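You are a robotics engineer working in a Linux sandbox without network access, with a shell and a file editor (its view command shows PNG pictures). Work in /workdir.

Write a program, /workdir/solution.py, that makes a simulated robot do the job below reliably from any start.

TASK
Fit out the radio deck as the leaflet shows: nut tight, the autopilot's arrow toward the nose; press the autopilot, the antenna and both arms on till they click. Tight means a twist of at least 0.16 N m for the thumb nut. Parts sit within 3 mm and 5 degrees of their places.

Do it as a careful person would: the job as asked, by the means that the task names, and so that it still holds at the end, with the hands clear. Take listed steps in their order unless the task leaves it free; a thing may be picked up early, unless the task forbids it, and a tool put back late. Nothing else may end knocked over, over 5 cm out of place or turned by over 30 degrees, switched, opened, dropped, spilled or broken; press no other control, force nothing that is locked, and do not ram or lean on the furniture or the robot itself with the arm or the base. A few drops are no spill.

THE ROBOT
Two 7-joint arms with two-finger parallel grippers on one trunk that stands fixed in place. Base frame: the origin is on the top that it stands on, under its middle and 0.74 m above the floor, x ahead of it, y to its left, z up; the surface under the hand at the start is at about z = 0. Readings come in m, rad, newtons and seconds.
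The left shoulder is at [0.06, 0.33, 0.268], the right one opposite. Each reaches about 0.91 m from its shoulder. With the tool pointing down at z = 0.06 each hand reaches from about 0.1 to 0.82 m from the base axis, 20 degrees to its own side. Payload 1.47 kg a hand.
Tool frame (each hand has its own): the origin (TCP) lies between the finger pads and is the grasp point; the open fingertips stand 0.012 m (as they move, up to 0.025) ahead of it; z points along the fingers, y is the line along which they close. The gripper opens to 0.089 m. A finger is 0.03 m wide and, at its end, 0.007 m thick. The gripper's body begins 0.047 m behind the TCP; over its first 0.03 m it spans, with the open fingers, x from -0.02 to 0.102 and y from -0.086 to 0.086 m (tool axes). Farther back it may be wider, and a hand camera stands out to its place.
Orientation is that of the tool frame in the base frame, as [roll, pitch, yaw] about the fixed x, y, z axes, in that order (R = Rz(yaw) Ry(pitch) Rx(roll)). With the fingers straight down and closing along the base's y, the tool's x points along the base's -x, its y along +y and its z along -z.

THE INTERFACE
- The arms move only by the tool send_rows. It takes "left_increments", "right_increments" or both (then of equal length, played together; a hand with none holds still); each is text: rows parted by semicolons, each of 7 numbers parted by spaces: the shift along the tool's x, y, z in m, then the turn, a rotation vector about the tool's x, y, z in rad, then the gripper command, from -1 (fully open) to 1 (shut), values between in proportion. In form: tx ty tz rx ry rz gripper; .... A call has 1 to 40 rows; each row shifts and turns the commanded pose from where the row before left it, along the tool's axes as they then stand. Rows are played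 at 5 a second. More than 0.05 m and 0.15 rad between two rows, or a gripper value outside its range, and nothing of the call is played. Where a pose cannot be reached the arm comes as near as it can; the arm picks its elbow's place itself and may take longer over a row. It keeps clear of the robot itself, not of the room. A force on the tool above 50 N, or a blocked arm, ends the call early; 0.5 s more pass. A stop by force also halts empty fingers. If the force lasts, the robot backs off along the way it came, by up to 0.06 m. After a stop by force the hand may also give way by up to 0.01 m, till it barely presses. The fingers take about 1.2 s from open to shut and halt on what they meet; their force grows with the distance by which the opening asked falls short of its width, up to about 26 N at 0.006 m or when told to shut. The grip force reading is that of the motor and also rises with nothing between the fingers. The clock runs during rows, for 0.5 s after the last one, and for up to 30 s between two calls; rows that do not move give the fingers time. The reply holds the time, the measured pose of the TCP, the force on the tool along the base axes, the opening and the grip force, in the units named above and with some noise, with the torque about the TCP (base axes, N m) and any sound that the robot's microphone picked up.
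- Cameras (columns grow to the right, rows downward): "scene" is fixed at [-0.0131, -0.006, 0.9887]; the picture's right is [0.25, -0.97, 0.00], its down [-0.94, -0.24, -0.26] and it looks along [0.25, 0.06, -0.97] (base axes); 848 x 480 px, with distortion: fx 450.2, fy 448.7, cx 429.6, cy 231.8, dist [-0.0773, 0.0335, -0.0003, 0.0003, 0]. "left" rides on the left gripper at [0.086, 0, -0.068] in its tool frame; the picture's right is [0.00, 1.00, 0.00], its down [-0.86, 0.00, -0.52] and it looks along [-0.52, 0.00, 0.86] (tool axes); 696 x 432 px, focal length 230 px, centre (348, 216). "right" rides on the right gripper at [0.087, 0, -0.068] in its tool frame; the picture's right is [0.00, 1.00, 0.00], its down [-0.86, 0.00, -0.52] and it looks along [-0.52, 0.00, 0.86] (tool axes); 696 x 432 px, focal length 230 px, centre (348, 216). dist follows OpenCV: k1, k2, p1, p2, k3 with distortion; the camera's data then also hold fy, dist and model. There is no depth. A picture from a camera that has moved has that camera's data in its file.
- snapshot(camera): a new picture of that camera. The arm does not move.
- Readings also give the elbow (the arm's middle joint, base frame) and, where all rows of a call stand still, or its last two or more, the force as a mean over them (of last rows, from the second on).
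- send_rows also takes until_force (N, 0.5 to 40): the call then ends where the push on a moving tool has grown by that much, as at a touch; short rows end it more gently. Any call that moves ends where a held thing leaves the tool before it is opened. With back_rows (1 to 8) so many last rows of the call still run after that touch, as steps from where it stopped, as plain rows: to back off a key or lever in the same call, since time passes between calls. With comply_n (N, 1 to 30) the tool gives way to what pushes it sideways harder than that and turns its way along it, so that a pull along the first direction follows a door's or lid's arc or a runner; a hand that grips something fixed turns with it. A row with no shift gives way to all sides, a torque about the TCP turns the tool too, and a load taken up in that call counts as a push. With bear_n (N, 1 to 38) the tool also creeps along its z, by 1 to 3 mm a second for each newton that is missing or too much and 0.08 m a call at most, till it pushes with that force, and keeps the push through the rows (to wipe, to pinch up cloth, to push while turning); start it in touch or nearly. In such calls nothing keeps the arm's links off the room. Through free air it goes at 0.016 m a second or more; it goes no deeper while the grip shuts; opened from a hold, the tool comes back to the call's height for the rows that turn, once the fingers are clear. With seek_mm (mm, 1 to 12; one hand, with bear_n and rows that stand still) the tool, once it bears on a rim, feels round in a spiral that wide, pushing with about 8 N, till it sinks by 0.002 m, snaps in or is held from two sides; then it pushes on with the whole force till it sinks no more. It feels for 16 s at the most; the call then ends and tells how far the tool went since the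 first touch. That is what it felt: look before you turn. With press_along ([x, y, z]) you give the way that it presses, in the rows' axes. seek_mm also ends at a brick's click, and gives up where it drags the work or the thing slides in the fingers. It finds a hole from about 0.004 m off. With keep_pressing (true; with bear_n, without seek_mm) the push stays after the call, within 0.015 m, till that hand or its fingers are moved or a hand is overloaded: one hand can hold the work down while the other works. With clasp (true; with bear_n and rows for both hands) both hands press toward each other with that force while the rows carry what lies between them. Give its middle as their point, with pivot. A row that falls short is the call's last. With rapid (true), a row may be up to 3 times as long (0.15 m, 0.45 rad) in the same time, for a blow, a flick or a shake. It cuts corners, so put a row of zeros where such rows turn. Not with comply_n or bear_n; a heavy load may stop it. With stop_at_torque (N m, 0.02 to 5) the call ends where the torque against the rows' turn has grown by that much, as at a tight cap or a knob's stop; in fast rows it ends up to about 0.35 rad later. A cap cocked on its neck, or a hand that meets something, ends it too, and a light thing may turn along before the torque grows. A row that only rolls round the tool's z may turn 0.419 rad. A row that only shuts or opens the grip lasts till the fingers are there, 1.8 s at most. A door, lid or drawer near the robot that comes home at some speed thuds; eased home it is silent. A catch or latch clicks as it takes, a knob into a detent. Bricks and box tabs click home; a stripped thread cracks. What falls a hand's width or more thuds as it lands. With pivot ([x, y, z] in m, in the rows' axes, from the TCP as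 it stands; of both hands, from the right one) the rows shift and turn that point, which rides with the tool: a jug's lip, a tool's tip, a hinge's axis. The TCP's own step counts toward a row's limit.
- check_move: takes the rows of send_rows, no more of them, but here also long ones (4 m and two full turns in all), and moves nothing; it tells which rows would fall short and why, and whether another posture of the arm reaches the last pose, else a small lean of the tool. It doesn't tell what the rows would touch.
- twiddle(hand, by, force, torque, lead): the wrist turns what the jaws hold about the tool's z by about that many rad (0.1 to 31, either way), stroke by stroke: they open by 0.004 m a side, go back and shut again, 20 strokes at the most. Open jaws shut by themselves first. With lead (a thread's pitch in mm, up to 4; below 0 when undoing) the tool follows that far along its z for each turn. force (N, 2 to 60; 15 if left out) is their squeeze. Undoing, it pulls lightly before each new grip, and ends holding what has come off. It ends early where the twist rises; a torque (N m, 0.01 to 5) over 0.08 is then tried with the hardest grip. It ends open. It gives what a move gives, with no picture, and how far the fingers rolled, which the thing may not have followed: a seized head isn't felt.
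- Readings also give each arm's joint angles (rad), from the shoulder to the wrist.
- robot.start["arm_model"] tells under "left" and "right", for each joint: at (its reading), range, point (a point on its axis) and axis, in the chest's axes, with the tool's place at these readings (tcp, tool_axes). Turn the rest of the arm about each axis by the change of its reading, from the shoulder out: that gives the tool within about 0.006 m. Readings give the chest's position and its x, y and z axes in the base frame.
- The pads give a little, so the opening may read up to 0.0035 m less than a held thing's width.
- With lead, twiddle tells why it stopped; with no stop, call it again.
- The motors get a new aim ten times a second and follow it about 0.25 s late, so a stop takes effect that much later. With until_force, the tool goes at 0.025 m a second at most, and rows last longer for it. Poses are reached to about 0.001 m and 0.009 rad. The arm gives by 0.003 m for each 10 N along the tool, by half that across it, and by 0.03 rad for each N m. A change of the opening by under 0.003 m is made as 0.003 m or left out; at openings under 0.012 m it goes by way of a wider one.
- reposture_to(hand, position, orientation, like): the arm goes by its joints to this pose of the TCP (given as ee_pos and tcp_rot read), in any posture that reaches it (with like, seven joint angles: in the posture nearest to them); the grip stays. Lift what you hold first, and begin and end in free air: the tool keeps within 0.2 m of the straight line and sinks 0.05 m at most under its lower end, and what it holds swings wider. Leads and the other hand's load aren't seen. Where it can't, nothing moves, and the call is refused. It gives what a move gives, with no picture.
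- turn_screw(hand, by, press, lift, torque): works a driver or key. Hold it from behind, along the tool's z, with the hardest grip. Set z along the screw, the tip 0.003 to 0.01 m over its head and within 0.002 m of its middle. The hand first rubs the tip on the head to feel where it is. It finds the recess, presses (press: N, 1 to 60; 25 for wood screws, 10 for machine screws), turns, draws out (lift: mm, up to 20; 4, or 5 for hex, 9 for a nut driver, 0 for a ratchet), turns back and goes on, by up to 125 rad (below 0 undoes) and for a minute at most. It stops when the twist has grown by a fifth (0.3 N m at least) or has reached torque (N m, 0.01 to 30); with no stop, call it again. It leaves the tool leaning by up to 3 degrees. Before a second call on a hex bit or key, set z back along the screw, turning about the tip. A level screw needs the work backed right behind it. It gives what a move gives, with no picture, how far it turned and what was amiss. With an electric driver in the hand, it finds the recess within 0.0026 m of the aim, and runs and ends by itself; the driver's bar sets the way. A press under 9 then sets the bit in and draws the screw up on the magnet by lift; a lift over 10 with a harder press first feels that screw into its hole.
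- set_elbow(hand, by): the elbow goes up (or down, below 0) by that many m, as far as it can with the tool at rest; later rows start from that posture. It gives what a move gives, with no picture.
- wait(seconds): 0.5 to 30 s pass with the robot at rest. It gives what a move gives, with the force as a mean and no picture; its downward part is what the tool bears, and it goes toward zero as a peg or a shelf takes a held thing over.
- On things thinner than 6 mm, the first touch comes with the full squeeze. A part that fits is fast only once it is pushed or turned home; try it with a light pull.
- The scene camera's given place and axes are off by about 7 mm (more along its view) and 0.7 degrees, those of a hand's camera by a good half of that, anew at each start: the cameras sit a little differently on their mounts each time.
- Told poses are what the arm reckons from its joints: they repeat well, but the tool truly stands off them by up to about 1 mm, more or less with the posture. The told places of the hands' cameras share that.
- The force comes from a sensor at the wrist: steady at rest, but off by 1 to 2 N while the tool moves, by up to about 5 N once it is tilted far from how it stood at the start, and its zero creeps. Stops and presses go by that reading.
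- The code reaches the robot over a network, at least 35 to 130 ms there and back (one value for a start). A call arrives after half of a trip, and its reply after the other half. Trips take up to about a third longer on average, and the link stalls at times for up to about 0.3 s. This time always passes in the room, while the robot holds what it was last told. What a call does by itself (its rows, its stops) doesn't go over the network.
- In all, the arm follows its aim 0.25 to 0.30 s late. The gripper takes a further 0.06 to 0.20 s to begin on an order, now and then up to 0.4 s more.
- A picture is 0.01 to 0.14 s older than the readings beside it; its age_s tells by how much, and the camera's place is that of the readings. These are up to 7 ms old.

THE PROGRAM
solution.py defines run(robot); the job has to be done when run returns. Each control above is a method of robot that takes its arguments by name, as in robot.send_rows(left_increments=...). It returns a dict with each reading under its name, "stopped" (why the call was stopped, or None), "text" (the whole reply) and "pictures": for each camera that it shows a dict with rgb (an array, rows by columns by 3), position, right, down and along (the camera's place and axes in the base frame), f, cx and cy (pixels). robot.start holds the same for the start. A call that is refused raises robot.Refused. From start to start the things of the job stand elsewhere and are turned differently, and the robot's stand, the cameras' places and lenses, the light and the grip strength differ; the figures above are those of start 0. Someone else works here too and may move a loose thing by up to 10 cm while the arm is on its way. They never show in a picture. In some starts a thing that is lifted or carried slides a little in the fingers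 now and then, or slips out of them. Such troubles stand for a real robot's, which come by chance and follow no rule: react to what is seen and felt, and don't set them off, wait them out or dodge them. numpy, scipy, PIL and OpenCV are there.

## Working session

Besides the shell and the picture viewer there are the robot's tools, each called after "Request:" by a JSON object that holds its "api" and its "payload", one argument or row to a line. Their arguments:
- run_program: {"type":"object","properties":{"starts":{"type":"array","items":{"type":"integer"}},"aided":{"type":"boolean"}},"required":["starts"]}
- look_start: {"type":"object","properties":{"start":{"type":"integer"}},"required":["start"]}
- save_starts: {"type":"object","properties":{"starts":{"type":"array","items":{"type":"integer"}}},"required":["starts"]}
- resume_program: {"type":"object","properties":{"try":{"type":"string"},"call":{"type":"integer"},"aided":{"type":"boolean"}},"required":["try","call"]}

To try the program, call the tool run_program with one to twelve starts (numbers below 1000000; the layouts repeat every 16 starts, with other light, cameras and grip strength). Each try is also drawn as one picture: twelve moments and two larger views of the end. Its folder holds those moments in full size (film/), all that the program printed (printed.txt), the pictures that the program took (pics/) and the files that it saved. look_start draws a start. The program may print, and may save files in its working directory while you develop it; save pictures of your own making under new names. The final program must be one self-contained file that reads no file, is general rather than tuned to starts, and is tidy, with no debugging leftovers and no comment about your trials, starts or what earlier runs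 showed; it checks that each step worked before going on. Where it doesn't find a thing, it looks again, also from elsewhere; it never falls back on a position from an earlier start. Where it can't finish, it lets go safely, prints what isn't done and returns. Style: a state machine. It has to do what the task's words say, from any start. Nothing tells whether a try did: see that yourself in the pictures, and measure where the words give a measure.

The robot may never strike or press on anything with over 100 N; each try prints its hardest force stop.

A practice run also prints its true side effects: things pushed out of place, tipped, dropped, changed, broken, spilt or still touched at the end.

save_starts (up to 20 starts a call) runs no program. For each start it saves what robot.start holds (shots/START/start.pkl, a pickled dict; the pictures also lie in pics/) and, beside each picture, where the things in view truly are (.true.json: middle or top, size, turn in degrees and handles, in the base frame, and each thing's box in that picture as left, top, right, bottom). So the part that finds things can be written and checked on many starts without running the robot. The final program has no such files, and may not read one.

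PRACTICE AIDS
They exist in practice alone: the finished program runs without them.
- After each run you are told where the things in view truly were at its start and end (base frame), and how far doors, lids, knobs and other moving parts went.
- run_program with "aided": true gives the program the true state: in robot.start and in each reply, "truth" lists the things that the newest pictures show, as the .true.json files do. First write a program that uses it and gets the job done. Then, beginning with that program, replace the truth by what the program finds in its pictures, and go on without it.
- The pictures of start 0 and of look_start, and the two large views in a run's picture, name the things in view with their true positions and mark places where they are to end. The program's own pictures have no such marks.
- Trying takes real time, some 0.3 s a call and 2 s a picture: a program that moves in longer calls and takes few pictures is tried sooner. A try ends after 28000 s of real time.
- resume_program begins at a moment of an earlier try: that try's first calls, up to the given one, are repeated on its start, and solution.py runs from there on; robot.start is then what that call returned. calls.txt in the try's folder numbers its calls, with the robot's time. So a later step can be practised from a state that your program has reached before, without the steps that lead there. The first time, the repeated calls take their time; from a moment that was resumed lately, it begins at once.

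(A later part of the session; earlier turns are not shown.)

View /workdir/view/sc0.png

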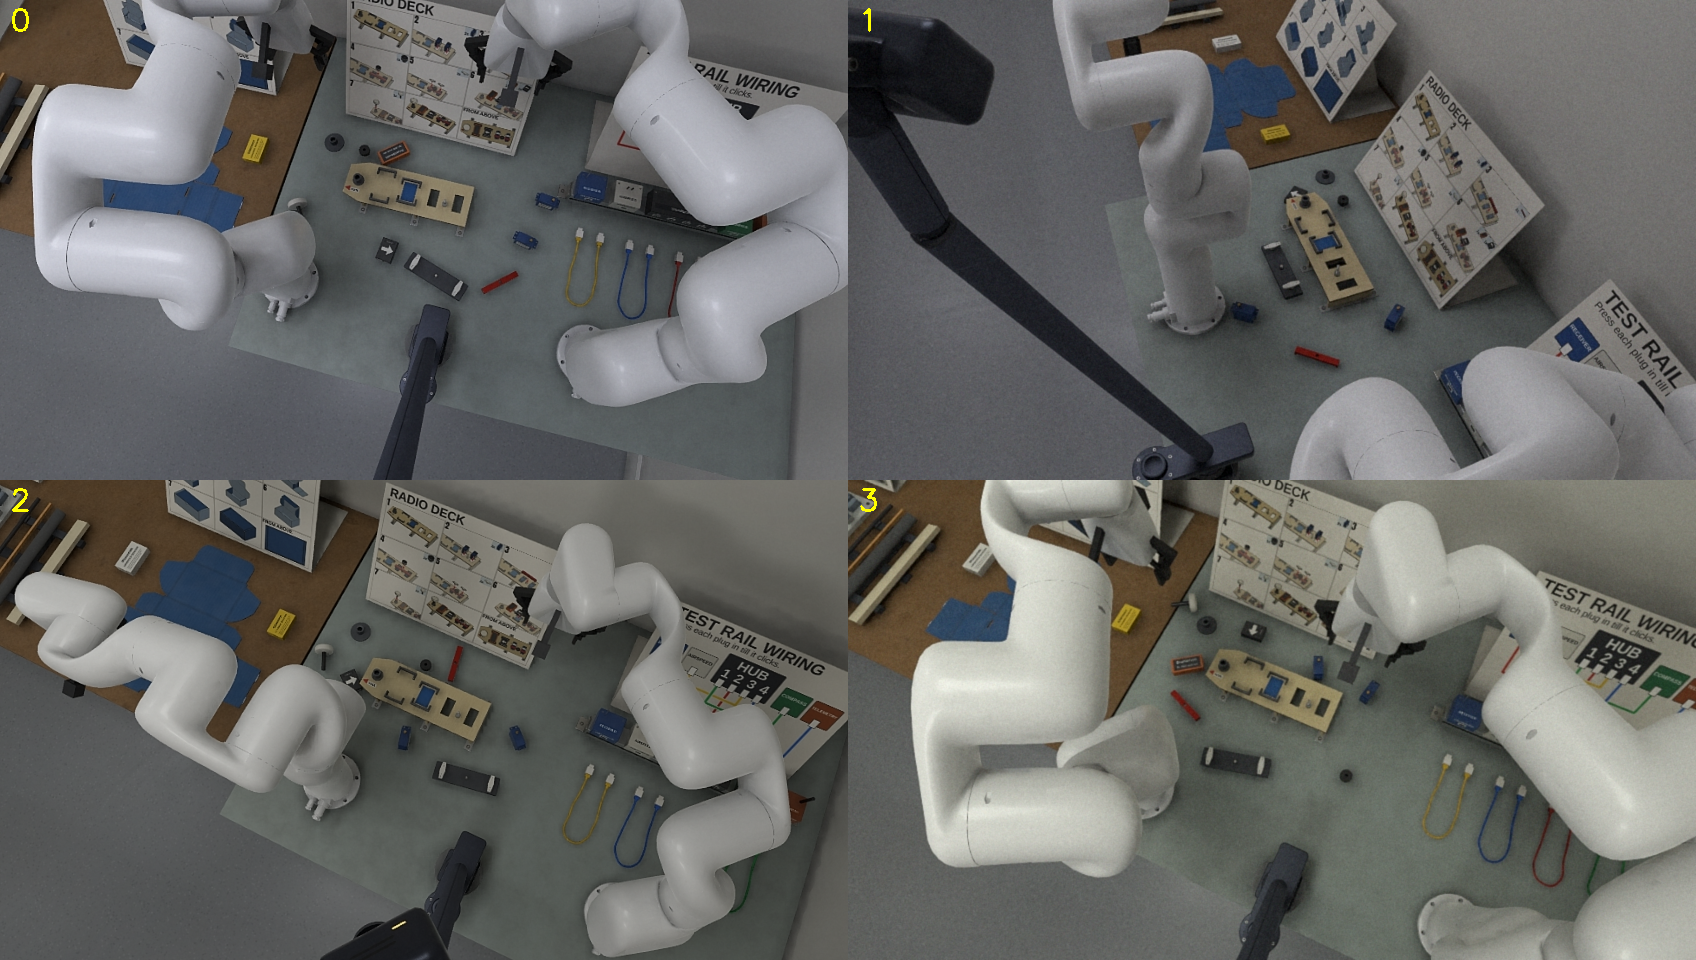

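View /workdir/view/sc1.png

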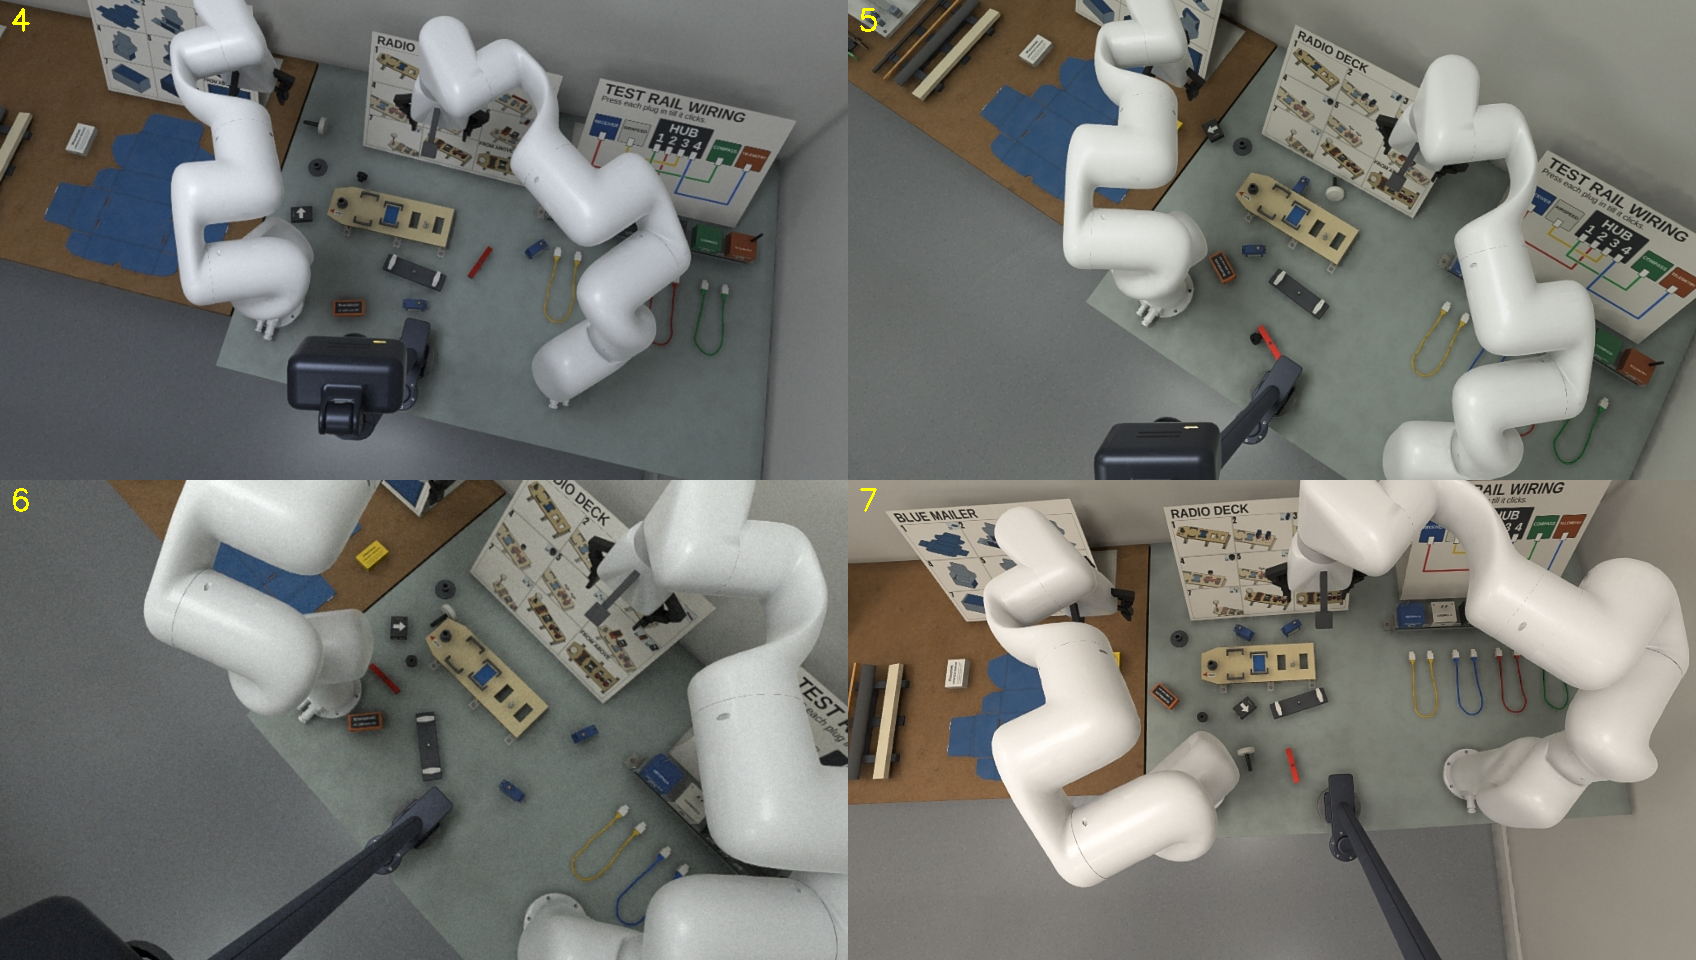

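View /workdir/view/sc2.png

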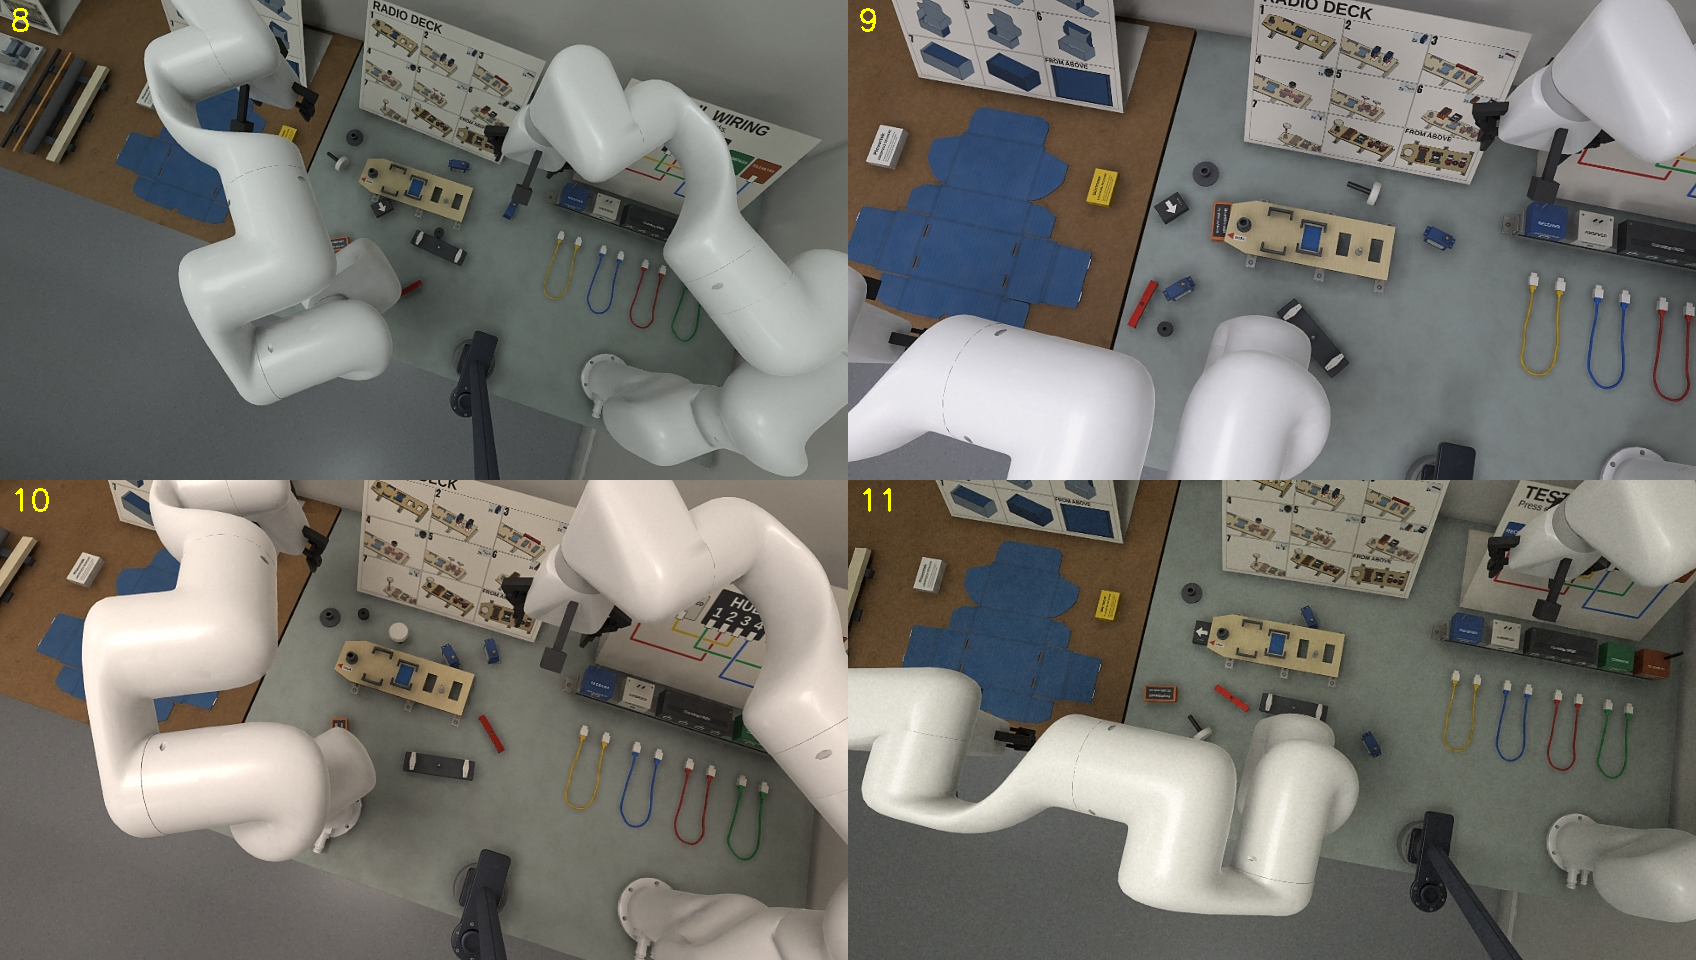

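View /workdir/view/sc3.png

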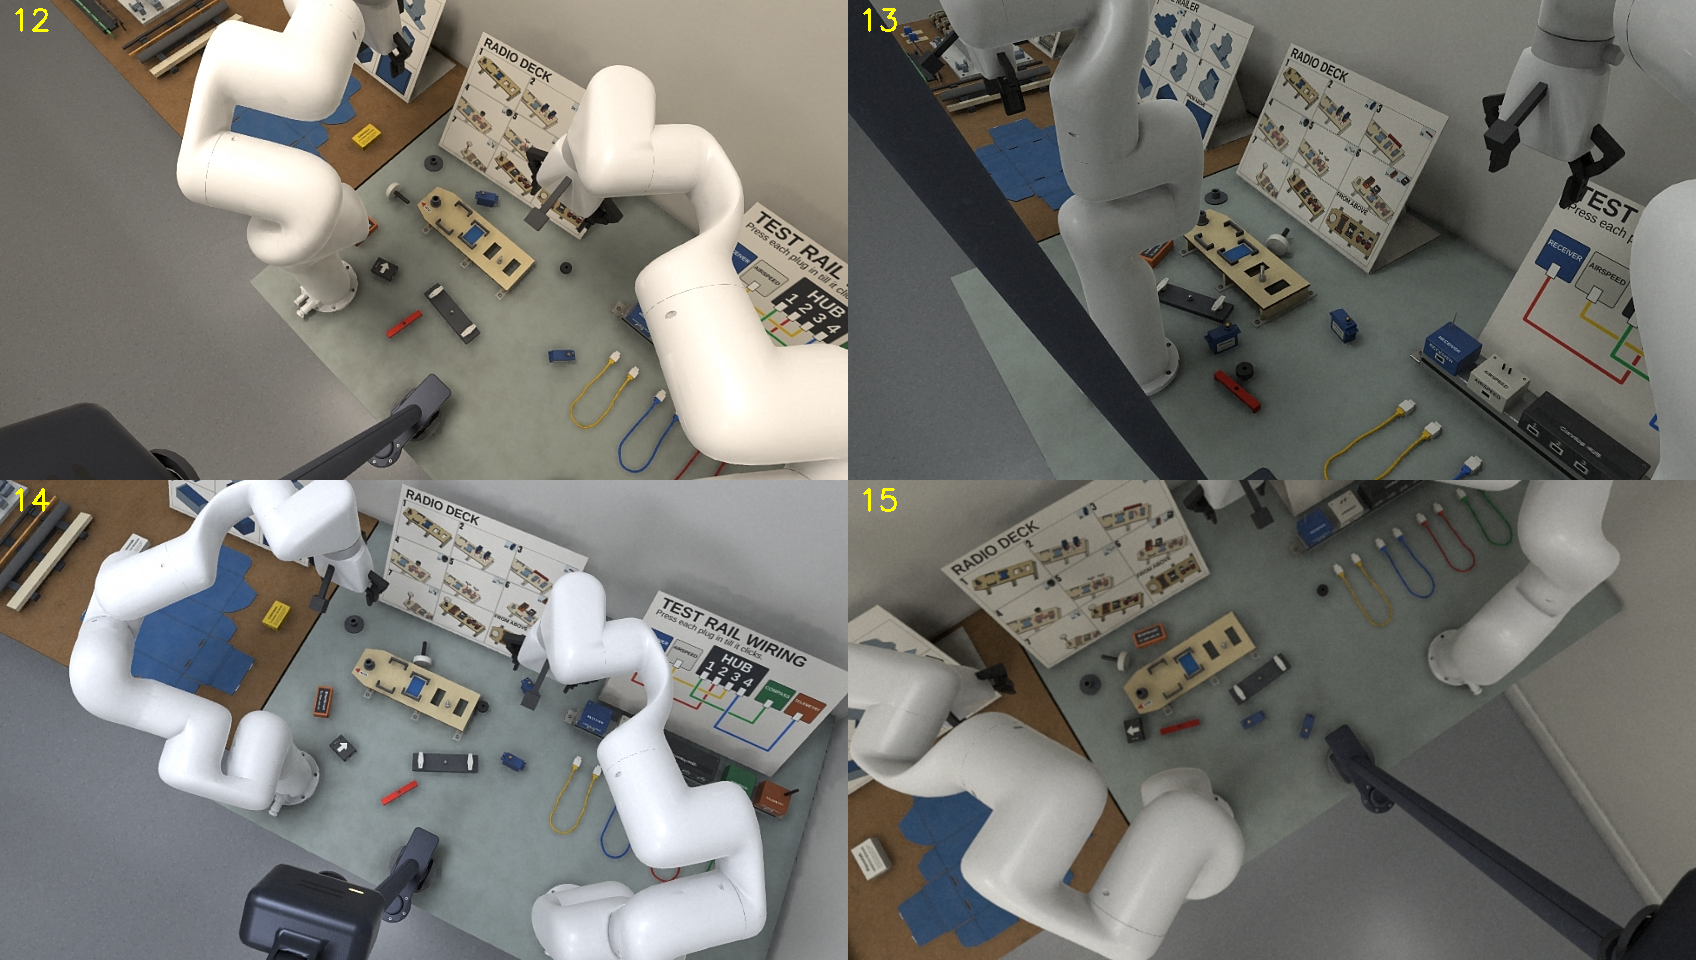

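```bash
cd /workdir; python3 -c "
import numpy, scipy, cv2, PIL; print(numpy.__version__, scipy.__version__, cv2.__version__, PIL.__version__)
try:
    import matplotlib; print('mpl')
except Exception as e: print(e)
"; which gcc g++ cc; 
cat > solution.py <<'EOF'
import numpy as np, pickle
from scipy.spatial.transform import Rotation as Rot

def Rz(a): return Rot.from_euler('z',a).as_matrix()
def Ry(a): return Rot.from_euler('y',a).as_matrix()
def Rx(a): return Rot.from_euler('x',a).as_matrix()
DOWN=np.diag([-1.,1,-1])
CAM=np.array([0.086,0,-0.068]); ALONG=np.array([-0.517,0,0.856])
class B:
    def __init__(s,robot):
        s.r=robot; s.last=robot.start; s.g={'left':-1,'right':-1}; s.n=0
    def pose(s,h):
        return np.array(s.last[h+'_ee_pos']),Rot.from_euler('xyz',s.last[h+'_tcp_rot']).as_matrix()
    def rows(s,h,p,R,step=0.04,ang=0.14,g=None):
        p0,R0=s.pose(h); g=s.g[h] if g is None else g
        rv=Rot.from_matrix(R0.T@R).as_rotvec()
        n=int(max(1,np.ceil(np.linalg.norm(p-p0)/step),np.ceil(np.linalg.norm(rv)/ang)))
        out=[];Rc=R0
        for i in range(n):
            d=Rc.T@(p-p0)/n
            out.append(' '.join('%.6f'%v for v in [*d,*(rv/n),g]))
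            Rc=Rc@Rot.from_rotvec(rv/n).as_matrix()
        return out
    def move(s,h,p,R,**kw):
        rows=s.rows(h,np.array(p,float),R)
        for i in range(0,len(rows),40):
            s.last=s.r.send_rows(**{h+'_increments':';'.join(rows[i:i+40])},**kw)
        print('move',h,np.round(p,4),'->',s.last[h+'_ee_pos'],s.last[h+'_tcp_rot'],s.last['stopped'],s.last['clock'],list(s.last['pictures']))
    def snap(s,c,name):
        r=s.r.snapshot(camera=c)
        pickle.dump(r,open(f'{name}.pkl','wb'))
        print(name,r['text'][:600] if s.n==0 else ''); s.n+=1
def run(robot):
    b=B(robot)
    print([m for m in dir(robot) if not m.startswith('_')])
    h='right'
    n=np.array([-0.81,0,0.59])
    R=Ry(-0.40)@DOWN
    k=0
    for z,x in [(0.20,0.62),(0.12,0.56),(0.06,0.52)]:
        for y in ([-0.01,0.118,0.24] if k%2==0 else [0.24,0.118,-0.01]):
            tgt=np.array([x,y,z])
            cam=tgt-0.175*(R@ALONG)
            b.move(h,cam-R@CAM,R)
            b.snap(h,f'leaf{k}_{int(y*100)}')
        k+=1
    print(b.last['text'])
EOF
```

```text
2.3.5 1.16.1 4.12.0 12.3.0
No module named 'matplotlib'which: no gcc in (/usr/local/sbin:/usr/local/bin:/usr/sbin:/usr/bin:/sbin:/bin)
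which: no g++ in (/usr/local/sbin:/usr/local/bin:/usr/sbin:/usr/bin:/sbin:/bin)
which: no cc in (/usr/local/sbin:/usr/local/bin:/usr/sbin:/usr/bin:/sbin:/bin)
```

Request:
{"api": "run_program", "payload": {
  "starts": [2],
  "aided": true
}}

```text
start 2: the program ran to its end; ended at 14 s after 18 calls; force stops 0; side effects: none; picture: runs/003_start2/film.png
truly, at the start (base frame, m): tail servo middle [0.315, 0.001, 0.022], turned 44.0 degrees; tail servo middle [0.209, 0.225, 0.022], turned 15.0 degrees; clamp bar middle [0.422, 0.2, 0.007], turned -171.0 degrees; battery pack middle [0.176, 0.422, 0.01], turned 175.0 degrees; servo arm middle [0.18, 0.12, 0.019], turned -81.0 degrees; servo arm middle [0.198, 0.013, 0.019], turned -81.0 degrees; thumb nut middle [0.387, 0.258, 0.01], turned -83.0 degrees; autopilot middle [0.28, 0.395, 0.009], turned 140.0 degrees; satellite antenna middle [0.3, 0.476, 0.021], turned -154.0 degrees; blue mailer right front ear middle [0.08, 0.71, 0.002], turned to -0.0 degrees (shut 90.0, open 0.0); blue mailer front wall middle [0.079, 0.825, 0.002], turned to 0.0 degrees (shut 90.0, open 0.0); blue mailer right outer wall middle [0.167, 0.7, 0.002], turned to -0.0 degrees (shut 90.0, open 0.0); blue mailer right wall top middle [0.167, 0.665, 0.002], turned to 0.0 degrees (shut 90.0, open 0.0); blue mailer middle [0.167, 0.825, 0.002], turned -90.0 degrees; blue mailer right inner wall middle [0.167, 0.631, 0.002], turned to 0.0 degrees (shut 90.0, open 0.0); radio deck leaflet middle [0.578, 0.252, 0.133], turned -90.0 degrees
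truly, at the end (base frame, m): tail servo middle [0.315, 0.001, 0.022], turned 44.0 degrees; tail servo middle [0.209, 0.225, 0.022], turned 15.0 degrees; clamp bar middle [0.422, 0.2, 0.007], turned -171.0 degrees; battery pack middle [0.176, 0.422, 0.01], turned 175.0 degrees; servo arm middle [0.18, 0.12, 0.019], turned -81.0 degrees; servo arm middle [0.198, 0.013, 0.019], turned -81.0 degrees; thumb nut middle [0.387, 0.258, 0.01], turned -83.0 degrees; autopilot middle [0.28, 0.395, 0.009], turned 140.0 degrees; satellite antenna middle [0.3, 0.476, 0.021], turned -154.0 degrees; radio deck leaflet middle [0.578, 0.252, 0.133], turned -90.0 degrees; antenna holder middle [0.402, 0.435, 0.01], turned -90.0 degrees; blue mailer right front ear middle [0.08, 0.71, 0.002], turned to -0.0 degrees (shut 90.0, open 0.0); blue mailer front wall middle [0.079, 0.825, 0.002], turned to 0.0 degrees (shut 90.0, open 0.0); blue mailer right outer wall middle [0.167, 0.7, 0.002], turned to -0.0 degrees (shut 90.0, open 0.0); blue mailer right wall top middle [0.167, 0.665, 0.002], turned to 0.0 degrees (shut 90.0, open 0.0); blue mailer middle [0.167, 0.825, 0.002], turned -90.0 degrees
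truly, parts that move: blue mailer right front ear turns from 90 (shut) to 0 (open) degrees: -0 at the start, -0 to -0 on the way, -0 at the end; blue mailer front wall turns from 90 (shut) to 0 (open) degrees: 0 at the start, 0 to 0 on the way, 0 at the end; blue mailer right outer wall turns from 90 (shut) to 0 (open) degrees: -0 at the start, -0 to -0 on the way, -0 at the end; blue mailer right wall top turns from 90 (shut) to 0 (open) degrees: 0 at the start, 0 to 0 on the way, 0 at the end; blue mailer right inner wall turns from 90 (shut) to 0 (open) degrees: 0 at the start, 0 to 0 on the way, 0 at the end
['Refused', 'start']
move right [ 0.584  -0.01    0.2736] -> [0.5841, -0.0103, 0.2742] [3.139, 0.398, 3.14] None 1.4 []
leaf0_-1 taken
move right [0.584  0.118  0.2736] -> [0.5838, 0.1182, 0.2733] [3.141, 0.399, 3.14] None 3.0 []
leaf0_11 
move right [0.584  0.24   0.2736] -> [0.5825, 0.2084, 0.2715] [-3.136, 0.405, -3.138] None 4.7 []
leaf0_24 
move right [0.524  0.24   0.1936] -> [0.5241, 0.2401, 0.1945] [3.138, 0.401, 3.138] None 6.2 []
leaf1_24 
move right [0.524  0.118  0.1936] -> [0.5243, 0.1175, 0.1938] [3.14, 0.398, 3.14] None 7.9 []
leaf1_11 
move right [ 0.524  -0.01    0.1936] -> [0.5239, -0.009, 0.1933] [3.14, 0.4, -3.14] None 9.4 []
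leaf1_-1 
move right [ 0.484  -0.01    0.1336] -> [0.4847, -0.0106, 0.1344] [3.14, 0.401, 3.141] None 10.5 []
leaf2_-1 
move right [0.484  0.118  0.1336] -> [0.4842, 0.1178, 0.1317] [-3.142, 0.398, -3.142] None 12.1 []
leaf2_11 
move right [0.484  0.24   0.1336] -> [0.4831, 0.2401, 0.1339] [-3.133, 0.4, -3.136] None 13.6 []
leaf2_24 
clock: 13.6
left_ee_pos: [0.068, 0.7306, 0.274]
left_tcp_rot: [3.14, 0.0, -3.141]
left_ft_force: [0.3, 0.6, -0.2]
left_torque: [-0.08, 0.04, 0.0]
left_opening: 0.0887
left_finger_force: 0.2
left_joint angles: [-1.532, -0.258, -0.017, 2.176, -0.005, 1.222, 1.595]
left_elbow: [0.0579, 0.306, 0.5652]
right_ee_pos: [0.4831, 0.2401, 0.1339]
right_tcp_rot: [-3.133, 0.4, -3.136]
right_ft_force: [0.3, 0.5, 0.4]
right_torque: [-0.04, 0.04, -0.04]
right_opening: 0.0887
right_finger_force: 0.0
right_joint angles: [0.974, 0.789, 0.075, 1.246, -0.49, 0.953, -1.866]
right_elbow: [0.1939, -0.1251, 0.437]
right joints allow a turn about the tool's z of: [5.411, -1.222]
chest position: [0.0002, -0.0, 0.2681]
chest axes: [[1.0, 0.0, 0.0], [0.0, 1.0, 0.0], [0.0, 0.0, 1.0]]
```

```bash
cd /workdir; ls -R runs/003_start2 | head -80; cat runs/003_start2/calls.txt | cut -c1-200 | head; python3 -c "
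import pickle
d=pickle.load(open('runs/003_start2/leaf1_24.pkl','rb'))
for k,v in d.items():
    if k=='pictures':
        for c,p in v.items(): print(c,{a:(b.shape if hasattr(b,'shape') and b.size>20 else b) for a,b in p.items()})
    else: print(k,repr(v)[:1500])
"
```

```text
runs/003_start2:
calls.txt
film
film.png
leaf0_-1.pkl
leaf0_11.pkl
leaf0_24.pkl
leaf1_-1.pkl
leaf1_11.pkl
leaf1_24.pkl
leaf2_-1.pkl
leaf2_11.pkl
leaf2_24.pkl
pics
printed.txt
solution.py

runs/003_start2/film:
00_0s.png
01_0s.png
02_6s.png
03_6s.png
04_6s.png
05_6s.png
06_12s.png
07_12s.png
08_12s.png
09_12s.png
10_14s.png
11_14s.png

runs/003_start2/pics:
000_left.json
000_left.png
000_right.json
000_right.png
000_scene.json
000_scene.png
002_right.json
002_right.png
004_right.json
004_right.png
006_right.json
006_right.png
009_right.json
009_right.png
011_right.json
011_right.png
013_right.json
013_right.png
015_right.json
015_right.png
018_right.json
018_right.png
020_right.json
020_right.png
1 1.4 s send_rows
2 1.5 s snapshot
3 3.0 s send_rows
4 3.0 s snapshot
5 4.7 s send_rows
6 4.8 s snapshot
7 6.2 s send_rows
8 6.3 s snapshot
9 7.9 s send_rows
10 8.0 s snapshot
stopped None
text 'taken'
taken ''
truth [{'name': 'tail servo', 'centre': [0.315, 0.001, 0.022], 'size': [0.054, 0.02, 0.044], 'yaw': 44.0, 'tilt': 0, 'foot_top_z': [0.0, 0.045]}, {'name': 'tail servo', 'centre': [0.209, 0.225, 0.022], 'size': [0.054, 0.02, 0.044], 'yaw': 15.0, 'tilt': 0, 'foot_top_z': [0.0, 0.045]}, {'name': 'clamp bar', 'centre': [0.422, 0.2, 0.007], 'size': [0.086, 0.013, 0.013], 'yaw': -171.0, 'tilt': 0, 'foot_top_z': [0.0, 0.013]}, {'name': 'battery pack', 'centre': [0.176, 0.422, 0.01], 'size': [0.034, 0.07, 0.02], 'yaw': 175.0, 'tilt': 0, 'foot_top_z': [0.0, 0.02]}, {'name': 'servo arm', 'centre': [0.18, 0.12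, 0.019], 'size': [0.012, 0.036, 0.01], 'yaw': -81.0, 'tilt': 0, 'foot_top_z': [0.014, 0.024]}, {'name': 'servo arm', 'centre': [0.198, 0.013, 0.019], 'size': [0.012, 0.036, 0.01], 'yaw': -81.0, 'tilt': 0, 'foot_top_z': [0.014, 0.024]}, {'name': 'thumb nut', 'centre': [0.387, 0.258, 0.01], 'size': [0.025, 0.025, 0.02], 'yaw': -83.0, 'tilt': 0, 'foot_top_z': [0.0, 0.02]}, {'name': 'autopilot', 'centre': [0.28, 0.395, 0.009], 'size': [0.036, 0.05, 0.017], 'yaw': 140.0, 'tilt': 0, 'foot_top_z': [0.0, 0.017]}, {'name': 'satellite antenna', 'centre': [0.3, 0.476, 0.021], 'size': [0.042, 0.042, 0.058], 'yaw': -154.0, 'tilt': 90, 'foot_top_z': [0.0, 0.042]}, {'name': 'radio deck leaflet', 'centre': [0.578, 0.252, 0.133], 'size': [0.42, 0.193, 0.265], 'yaw': -90.0, 'tilt': 0, 'foot_top_z': [0.0, 0.265]}, {'name': 'blue mailer right front ear', 'centre': [0.08, 0.71, 0.002], 'handles': [[0.084, 0
right {'position': array([0.4188, 0.2395, 0.223 ]), 'right': array([0.0025, 1.    , 0.0016]), 'down': array([ 0.585 , -0.0028,  0.8111]), 'along': array([ 0.8111, -0.0011, -0.585 ]), 'f': 229.8, 'cx': 348.0, 'cy': 216.0, 'age_s': 0.027, 'rgb': (432, 696, 3)}
```

View /workdir/runs/003_start2/film.png

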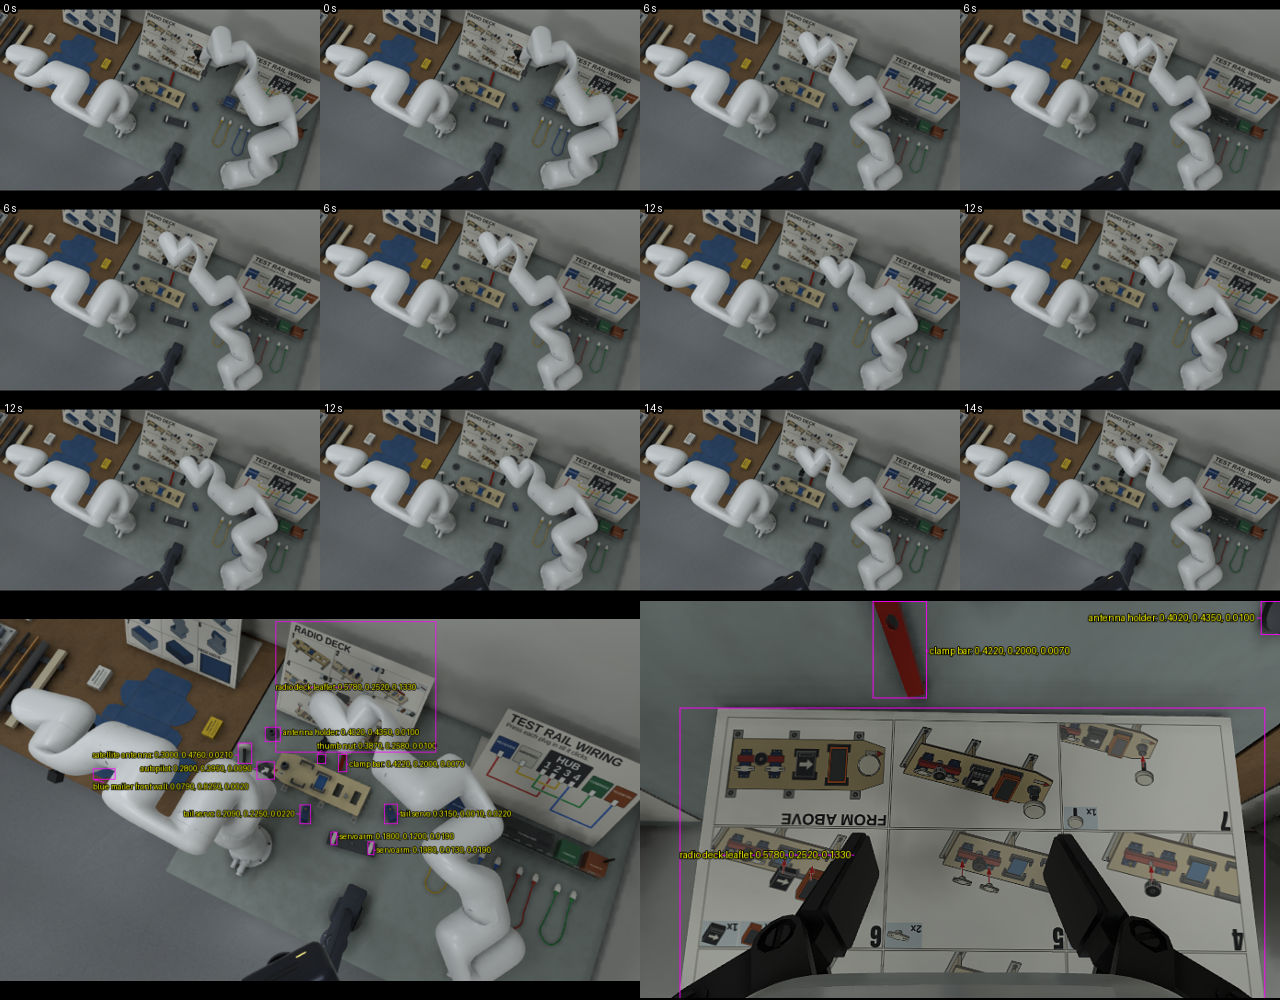

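```bash
cd /workdir; python3 - <<'EOF'
s=open('solution.py').read()
i=s.index('def run(robot)')
s=s[:i]+'''def run(robot):
    b=B(robot)
    L=[t for t in robot.start['truth'] if t['name']=='radio deck leaflet'][0]
    c=np.array(L['centre']); a=np.radians(L['yaw']+90)
    h='right'
    t=np.radians(27)
    F=Rz(a)
    up=F@np.array([np.sin(t),0,np.cos(t)]); nrm=F@np.array([-np.cos(t),0,np.sin(t)]); side=F@np.array([0,1,0])
    o=np.array([c[0],c[1],0])+F@np.array([-0.0965,0,0])
    R=F@Ry(-0.80)@DOWN
    for k,v in enumerate([0.225,0.135,0.05]):
        for j in ([0,1,2] if k%2==0 else [2,1,0]):
            tgt=o+up*v+side*(j-1)*0.135
            cam=tgt+nrm*0.125+up*(0.03 if k<2 else 0.04)
            b.move(h,cam-R@CAM,R)
            b.snap(h,f'leaf{k}_{j}')
    b.move(h,[0.4,0.0,0.2],DOWN)
    for x in [0.3,0.4]:
      for y in [-0.05,0.05,0.15,0.25]:
        b.move(h,[x,y,0.10],DOWN); b.snap(h,f'deck{int(x*100)}_{int(y*100)}')
'''
open('solution.py','w').write(s)
EOF
```

```text
(no output)
```

Request:
{"api": "run_program", "payload": {
  "starts": [4],
  "aided": true
}}

```text
start 4: the program ran to its end; ended at 32 s after 35 calls; force stops 0; side effects: none; picture: runs/004_start4/film.png
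truly, at the start (base frame, m): tail servo middle [0.12, 0.021, 0.022], turned -80.0 degrees; tail servo middle [0.312, -0.219, 0.022], turned -42.0 degrees; clamp bar middle [0.255, -0.101, 0.007], turned 158.0 degrees; battery pack middle [0.08, 0.164, 0.01], turned -166.0 degrees; servo arm middle [0.205, 0.095, 0.019], turned -98.0 degrees; servo arm middle [0.189, -0.012, 0.019], turned -98.0 degrees; thumb nut middle [0.397, 0.221, 0.012], turned -95.0 degrees; autopilot middle [0.273, 0.335, 0.009], turned -162.0 degrees; satellite antenna middle [0.506, 0.372, 0.021], turned 90.0 degrees; radio deck leaflet middle [0.572, 0.03, 0.133], turned -92.0 degrees; antenna holder middle [0.402, 0.335, 0.01], turned -90.0 degrees; receiver box middle [0.337, 0.51, 0.009], turned 0.0 degrees; peg strip middle [0.197, 0.041, 0.01], turned -98.0 degrees; blue mailer right lid wing middle [0.342, 0.62, 0.002], turned to 0.0 degrees (shut 90.0, open 0.0); blue mailer right back ear middle [0.253, 0.61, 0.002], turned to 0.0 degrees (shut 90.0, open 0.0); blue mailer right inner wall middle [0.167, 0.531, 0.002], turned to 0.0 degrees (shut 90.0, open 0.0)
truly, at the end (base frame, m): tail servo middle [0.12, 0.021, 0.022], turned -80.0 degrees; clamp bar middle [0.255, -0.101, 0.007], turned 158.0 degrees; battery pack middle [0.08, 0.164, 0.01], turned -166.0 degrees; servo arm middle [0.205, 0.095, 0.019], turned -98.0 degrees; servo arm middle [0.189, -0.012, 0.019], turned -98.0 degrees; thumb nut middle [0.397, 0.221, 0.012], turned -95.0 degrees; autopilot middle [0.273, 0.335, 0.009], turned -162.0 degrees; satellite antenna middle [0.506, 0.372, 0.021], turned 90.0 degrees; antenna holder middle [0.402, 0.335, 0.01], turned -90.0 degrees; radio deck leaflet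 middle [0.572, 0.03, 0.133], turned -92.0 degrees; receiver box middle [0.337, 0.51, 0.009], turned 0.0 degrees; peg strip middle [0.197, 0.041, 0.01], turned -98.0 degrees; blue mailer right inner wall middle [0.167, 0.531, 0.002], turned to 0.0 degrees (shut 90.0, open 0.0); blue mailer right lid wing middle [0.342, 0.62, 0.002], turned to 0.0 degrees (shut 90.0, open 0.0); blue mailer right back ear middle [0.253, 0.61, 0.002], turned to 0.0 degrees (shut 90.0, open 0.0); blue mailer right outer wall middle [0.167, 0.6, 0.002], turned to -0.0 degrees (shut 90.0, open 0.0)
truly, parts that move: blue mailer right lid wing turns from 90 (shut) to 0 (open) degrees: 0 at the start, 0 to 0 on the way, 0 at the end; blue mailer right back ear turns from 90 (shut) to 0 (open) degrees: 0 at the start, 0 to 0 on the way, 0 at the end; blue mailer right inner wall turns from 90 (shut) to 0 (open) degrees: 0 at the start, 0 to 0 on the way, 0 at the end; blue mailer right outer wall turns from 90 (shut) to 0 (open) degrees: -0 at the start, -0 to -0 on the way, -0 at the end
move right [ 0.5839 -0.1055  0.2983] -> [0.5844, -0.1063, 0.2983] [3.141, 0.799, 3.108] None 2.2 []
leaf0_0 taken
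move right [0.5886 0.0294 0.2983] -> [0.5887, 0.0294, 0.2975] [3.141, 0.797, 3.103] None 3.6 []
leaf0_1 
move right [0.5933 0.1643 0.2983] -> [0.5933, 0.1647, 0.2995] [3.141, 0.797, 3.103] None 5.1 []
leaf0_2 
move right [0.5525 0.1658 0.2181] -> [0.5529, 0.1654, 0.2171] [3.138, 0.807, 3.103] None 6.4 []
leaf1_2 
move right [0.5477 0.0308 0.2181] -> [0.5479, 0.0315, 0.2186] [3.141, 0.801, 3.115] None 8.6 []
leaf1_1 
move right [ 0.543  -0.1041  0.2181] -> [0.5428, -0.1037, 0.2182] [3.142, 0.801, 3.112] None 10.1 []
leaf1_0 
move right [ 0.509  -0.1029  0.1513] -> [0.5091, -0.1039, 0.1522] [3.141, 0.801, 3.101] None 11.9 []
leaf2_0 
move right [0.5137 0.032  0.1513] -> [0.5141, 0.031, 0.1504] [-3.138, 0.796, 3.105] None 14.2 []
leaf2_1 
move right [0.5184 0.167  0.1513] -> [0.5186, 0.1681, 0.1506] [3.141, 0.803, 3.11] None 16.4 []
leaf2_2 
move right [0.4 0.  0.2] -> [0.3989, 0.0011, 0.201] [3.14, 0.002, 3.142] None 18.3 []
move right [ 0.3  -0.05  0.1 ] -> [0.3001, -0.051, 0.1006] [-3.14, -0.002, 3.14] None 19.7 []
deck30_-5 
move right [0.3  0.05 0.1 ] -> [0.2998, 0.0502, 0.0992] [-3.136, -0.005, 3.14] None 21.0 []
deck30_5 
move right [0.3  0.15 0.1 ] -> [0.3006, 0.1505, 0.1009] [-3.14, 0.003, 3.138] None 22.3 []
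deck30_15 
move right [0.3  0.25 0.1 ] -> [0.2985, 0.2494, 0.1004] [3.135, 0.0, -3.136] None 24.4 []
deck30_25 
move right [ 0.4  -0.05  0.1 ] -> [0.3998, -0.0493, 0.1001] [-3.136, 0.002, 3.14] None 27.4 []
deck40_-5 
move right [0.4  0.05 0.1 ] -> [0.4005, 0.0497, 0.1003] [3.14, -0.002, 3.138] None 28.7 []
deck40_5 
move right [0.4  0.15 0.1 ] -> [0.3986, 0.1496, 0.0997] [3.142, 0.002, -3.135] None 30.1 []
deck40_15 
move right [0.4  0.25 0.1 ] -> [0.4015, 0.2499, 0.1025] [3.138, 0.0, 3.14] None 32.1 []
deck40_25
```

```bash
cd /workdir; cat > util.py <<'EOF'
import pickle,numpy as np,cv2
def load(p):
    d=pickle.load(open(p,'rb')); return list(d['pictures'].values())[0]
def rectify(pic,o,u,v,w,h,res):
    """o: top-left corner; u: right dir, v: down dir; w,h in m"""
    U,V=np.meshgrid(np.arange(0,w,res),np.arange(0,h,res))
    P=o+U[...,None]*u+V[...,None]*v-pic['position']
    z=P@pic['along']; x=P@pic['right']/z*pic['f']+pic['cx']; y=P@pic['down']/z*pic['f']+pic['cy']
    return cv2.remap(pic['rgb'][:,:,::-1],x.astype('f4'),y.astype('f4'),cv2.INTER_CUBIC)
EOF
python3 - <<'EOF'
from util import *
from scipy.spatial.transform import Rotation as Rot
c=np.array([0.572,0.03,0]);F=Rot.from_euler('z',-2,degrees=True).as_matrix();t=np.radians(27)
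up=F@np.array([np.sin(t),0,np.cos(t)]); side=F@np.array([0,1,0]); o=c+F@np.array([-0.0965,0,0])
for k,v in enumerate([0.225,0.135,0.05]):
    row=[]
    for j in [2,1,0]:
        p=load(f'runs/004_start4/leaf{k}_{j}.pkl')
        tgt=o+up*v+side*(j-1)*0.135
        im=rectify(p,tgt+side*0.08+up*0.055,-side,-up,0.16,0.11,0.00025)
        row.append(cv2.convertScaleAbs(im,alpha=1.4))
    cv2.imwrite(f'view/leaf{k}.png',np.hstack(row))
EOF
```

```text
(no output)
```

View /workdir/view/leaf0.png

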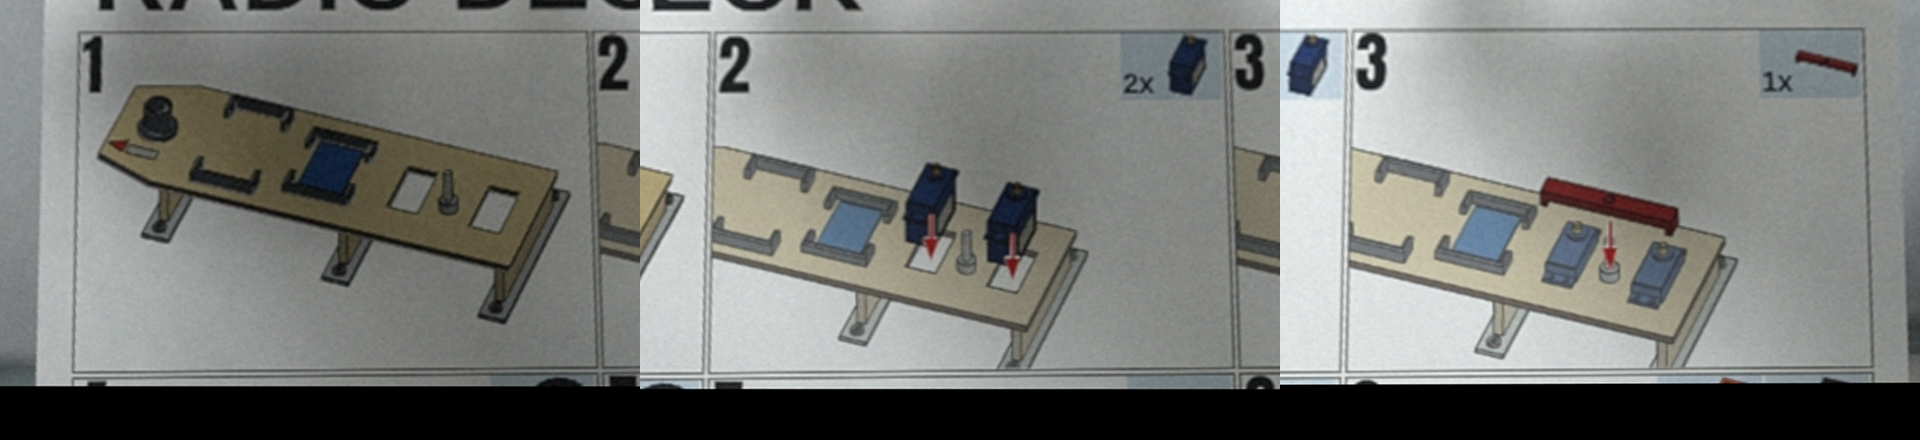

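View /workdir/view/leaf1.png

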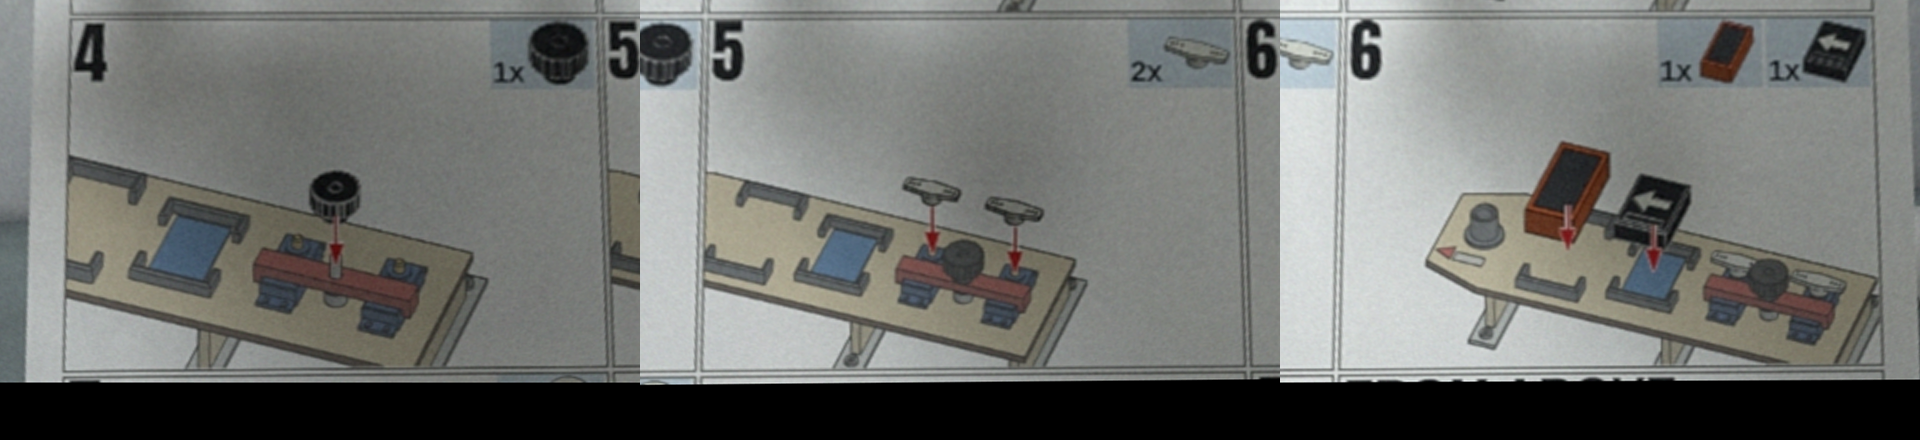

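View /workdir/view/leaf2.png

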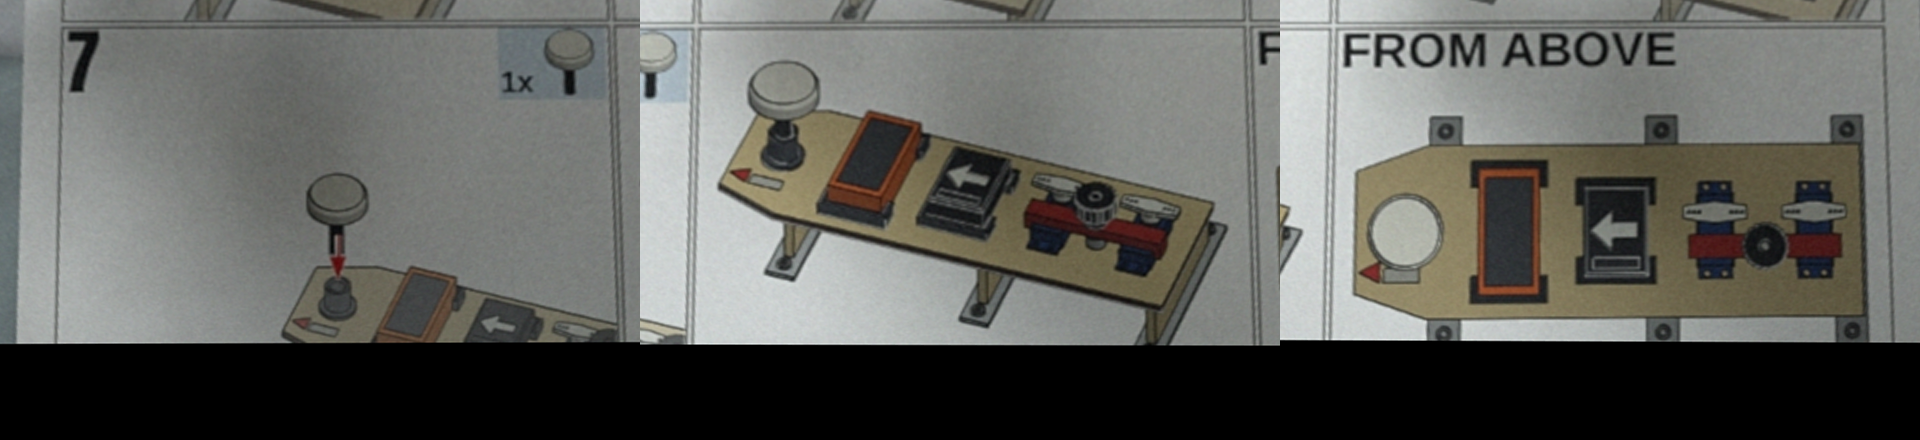

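```bash
cd /workdir; python3 - <<'EOF'
from util import *
for x in [30,40]:
    ims=[load(f'runs/004_start4/deck{x}_{y}.pkl')['rgb'][:,:,::-1] for y in [-5,5,15,25]]
    cv2.imwrite(f'view/deck{x}.png',np.vstack([np.hstack(ims[:2]),np.hstack(ims[2:])]))
EOF
```

```text
(no output)
```

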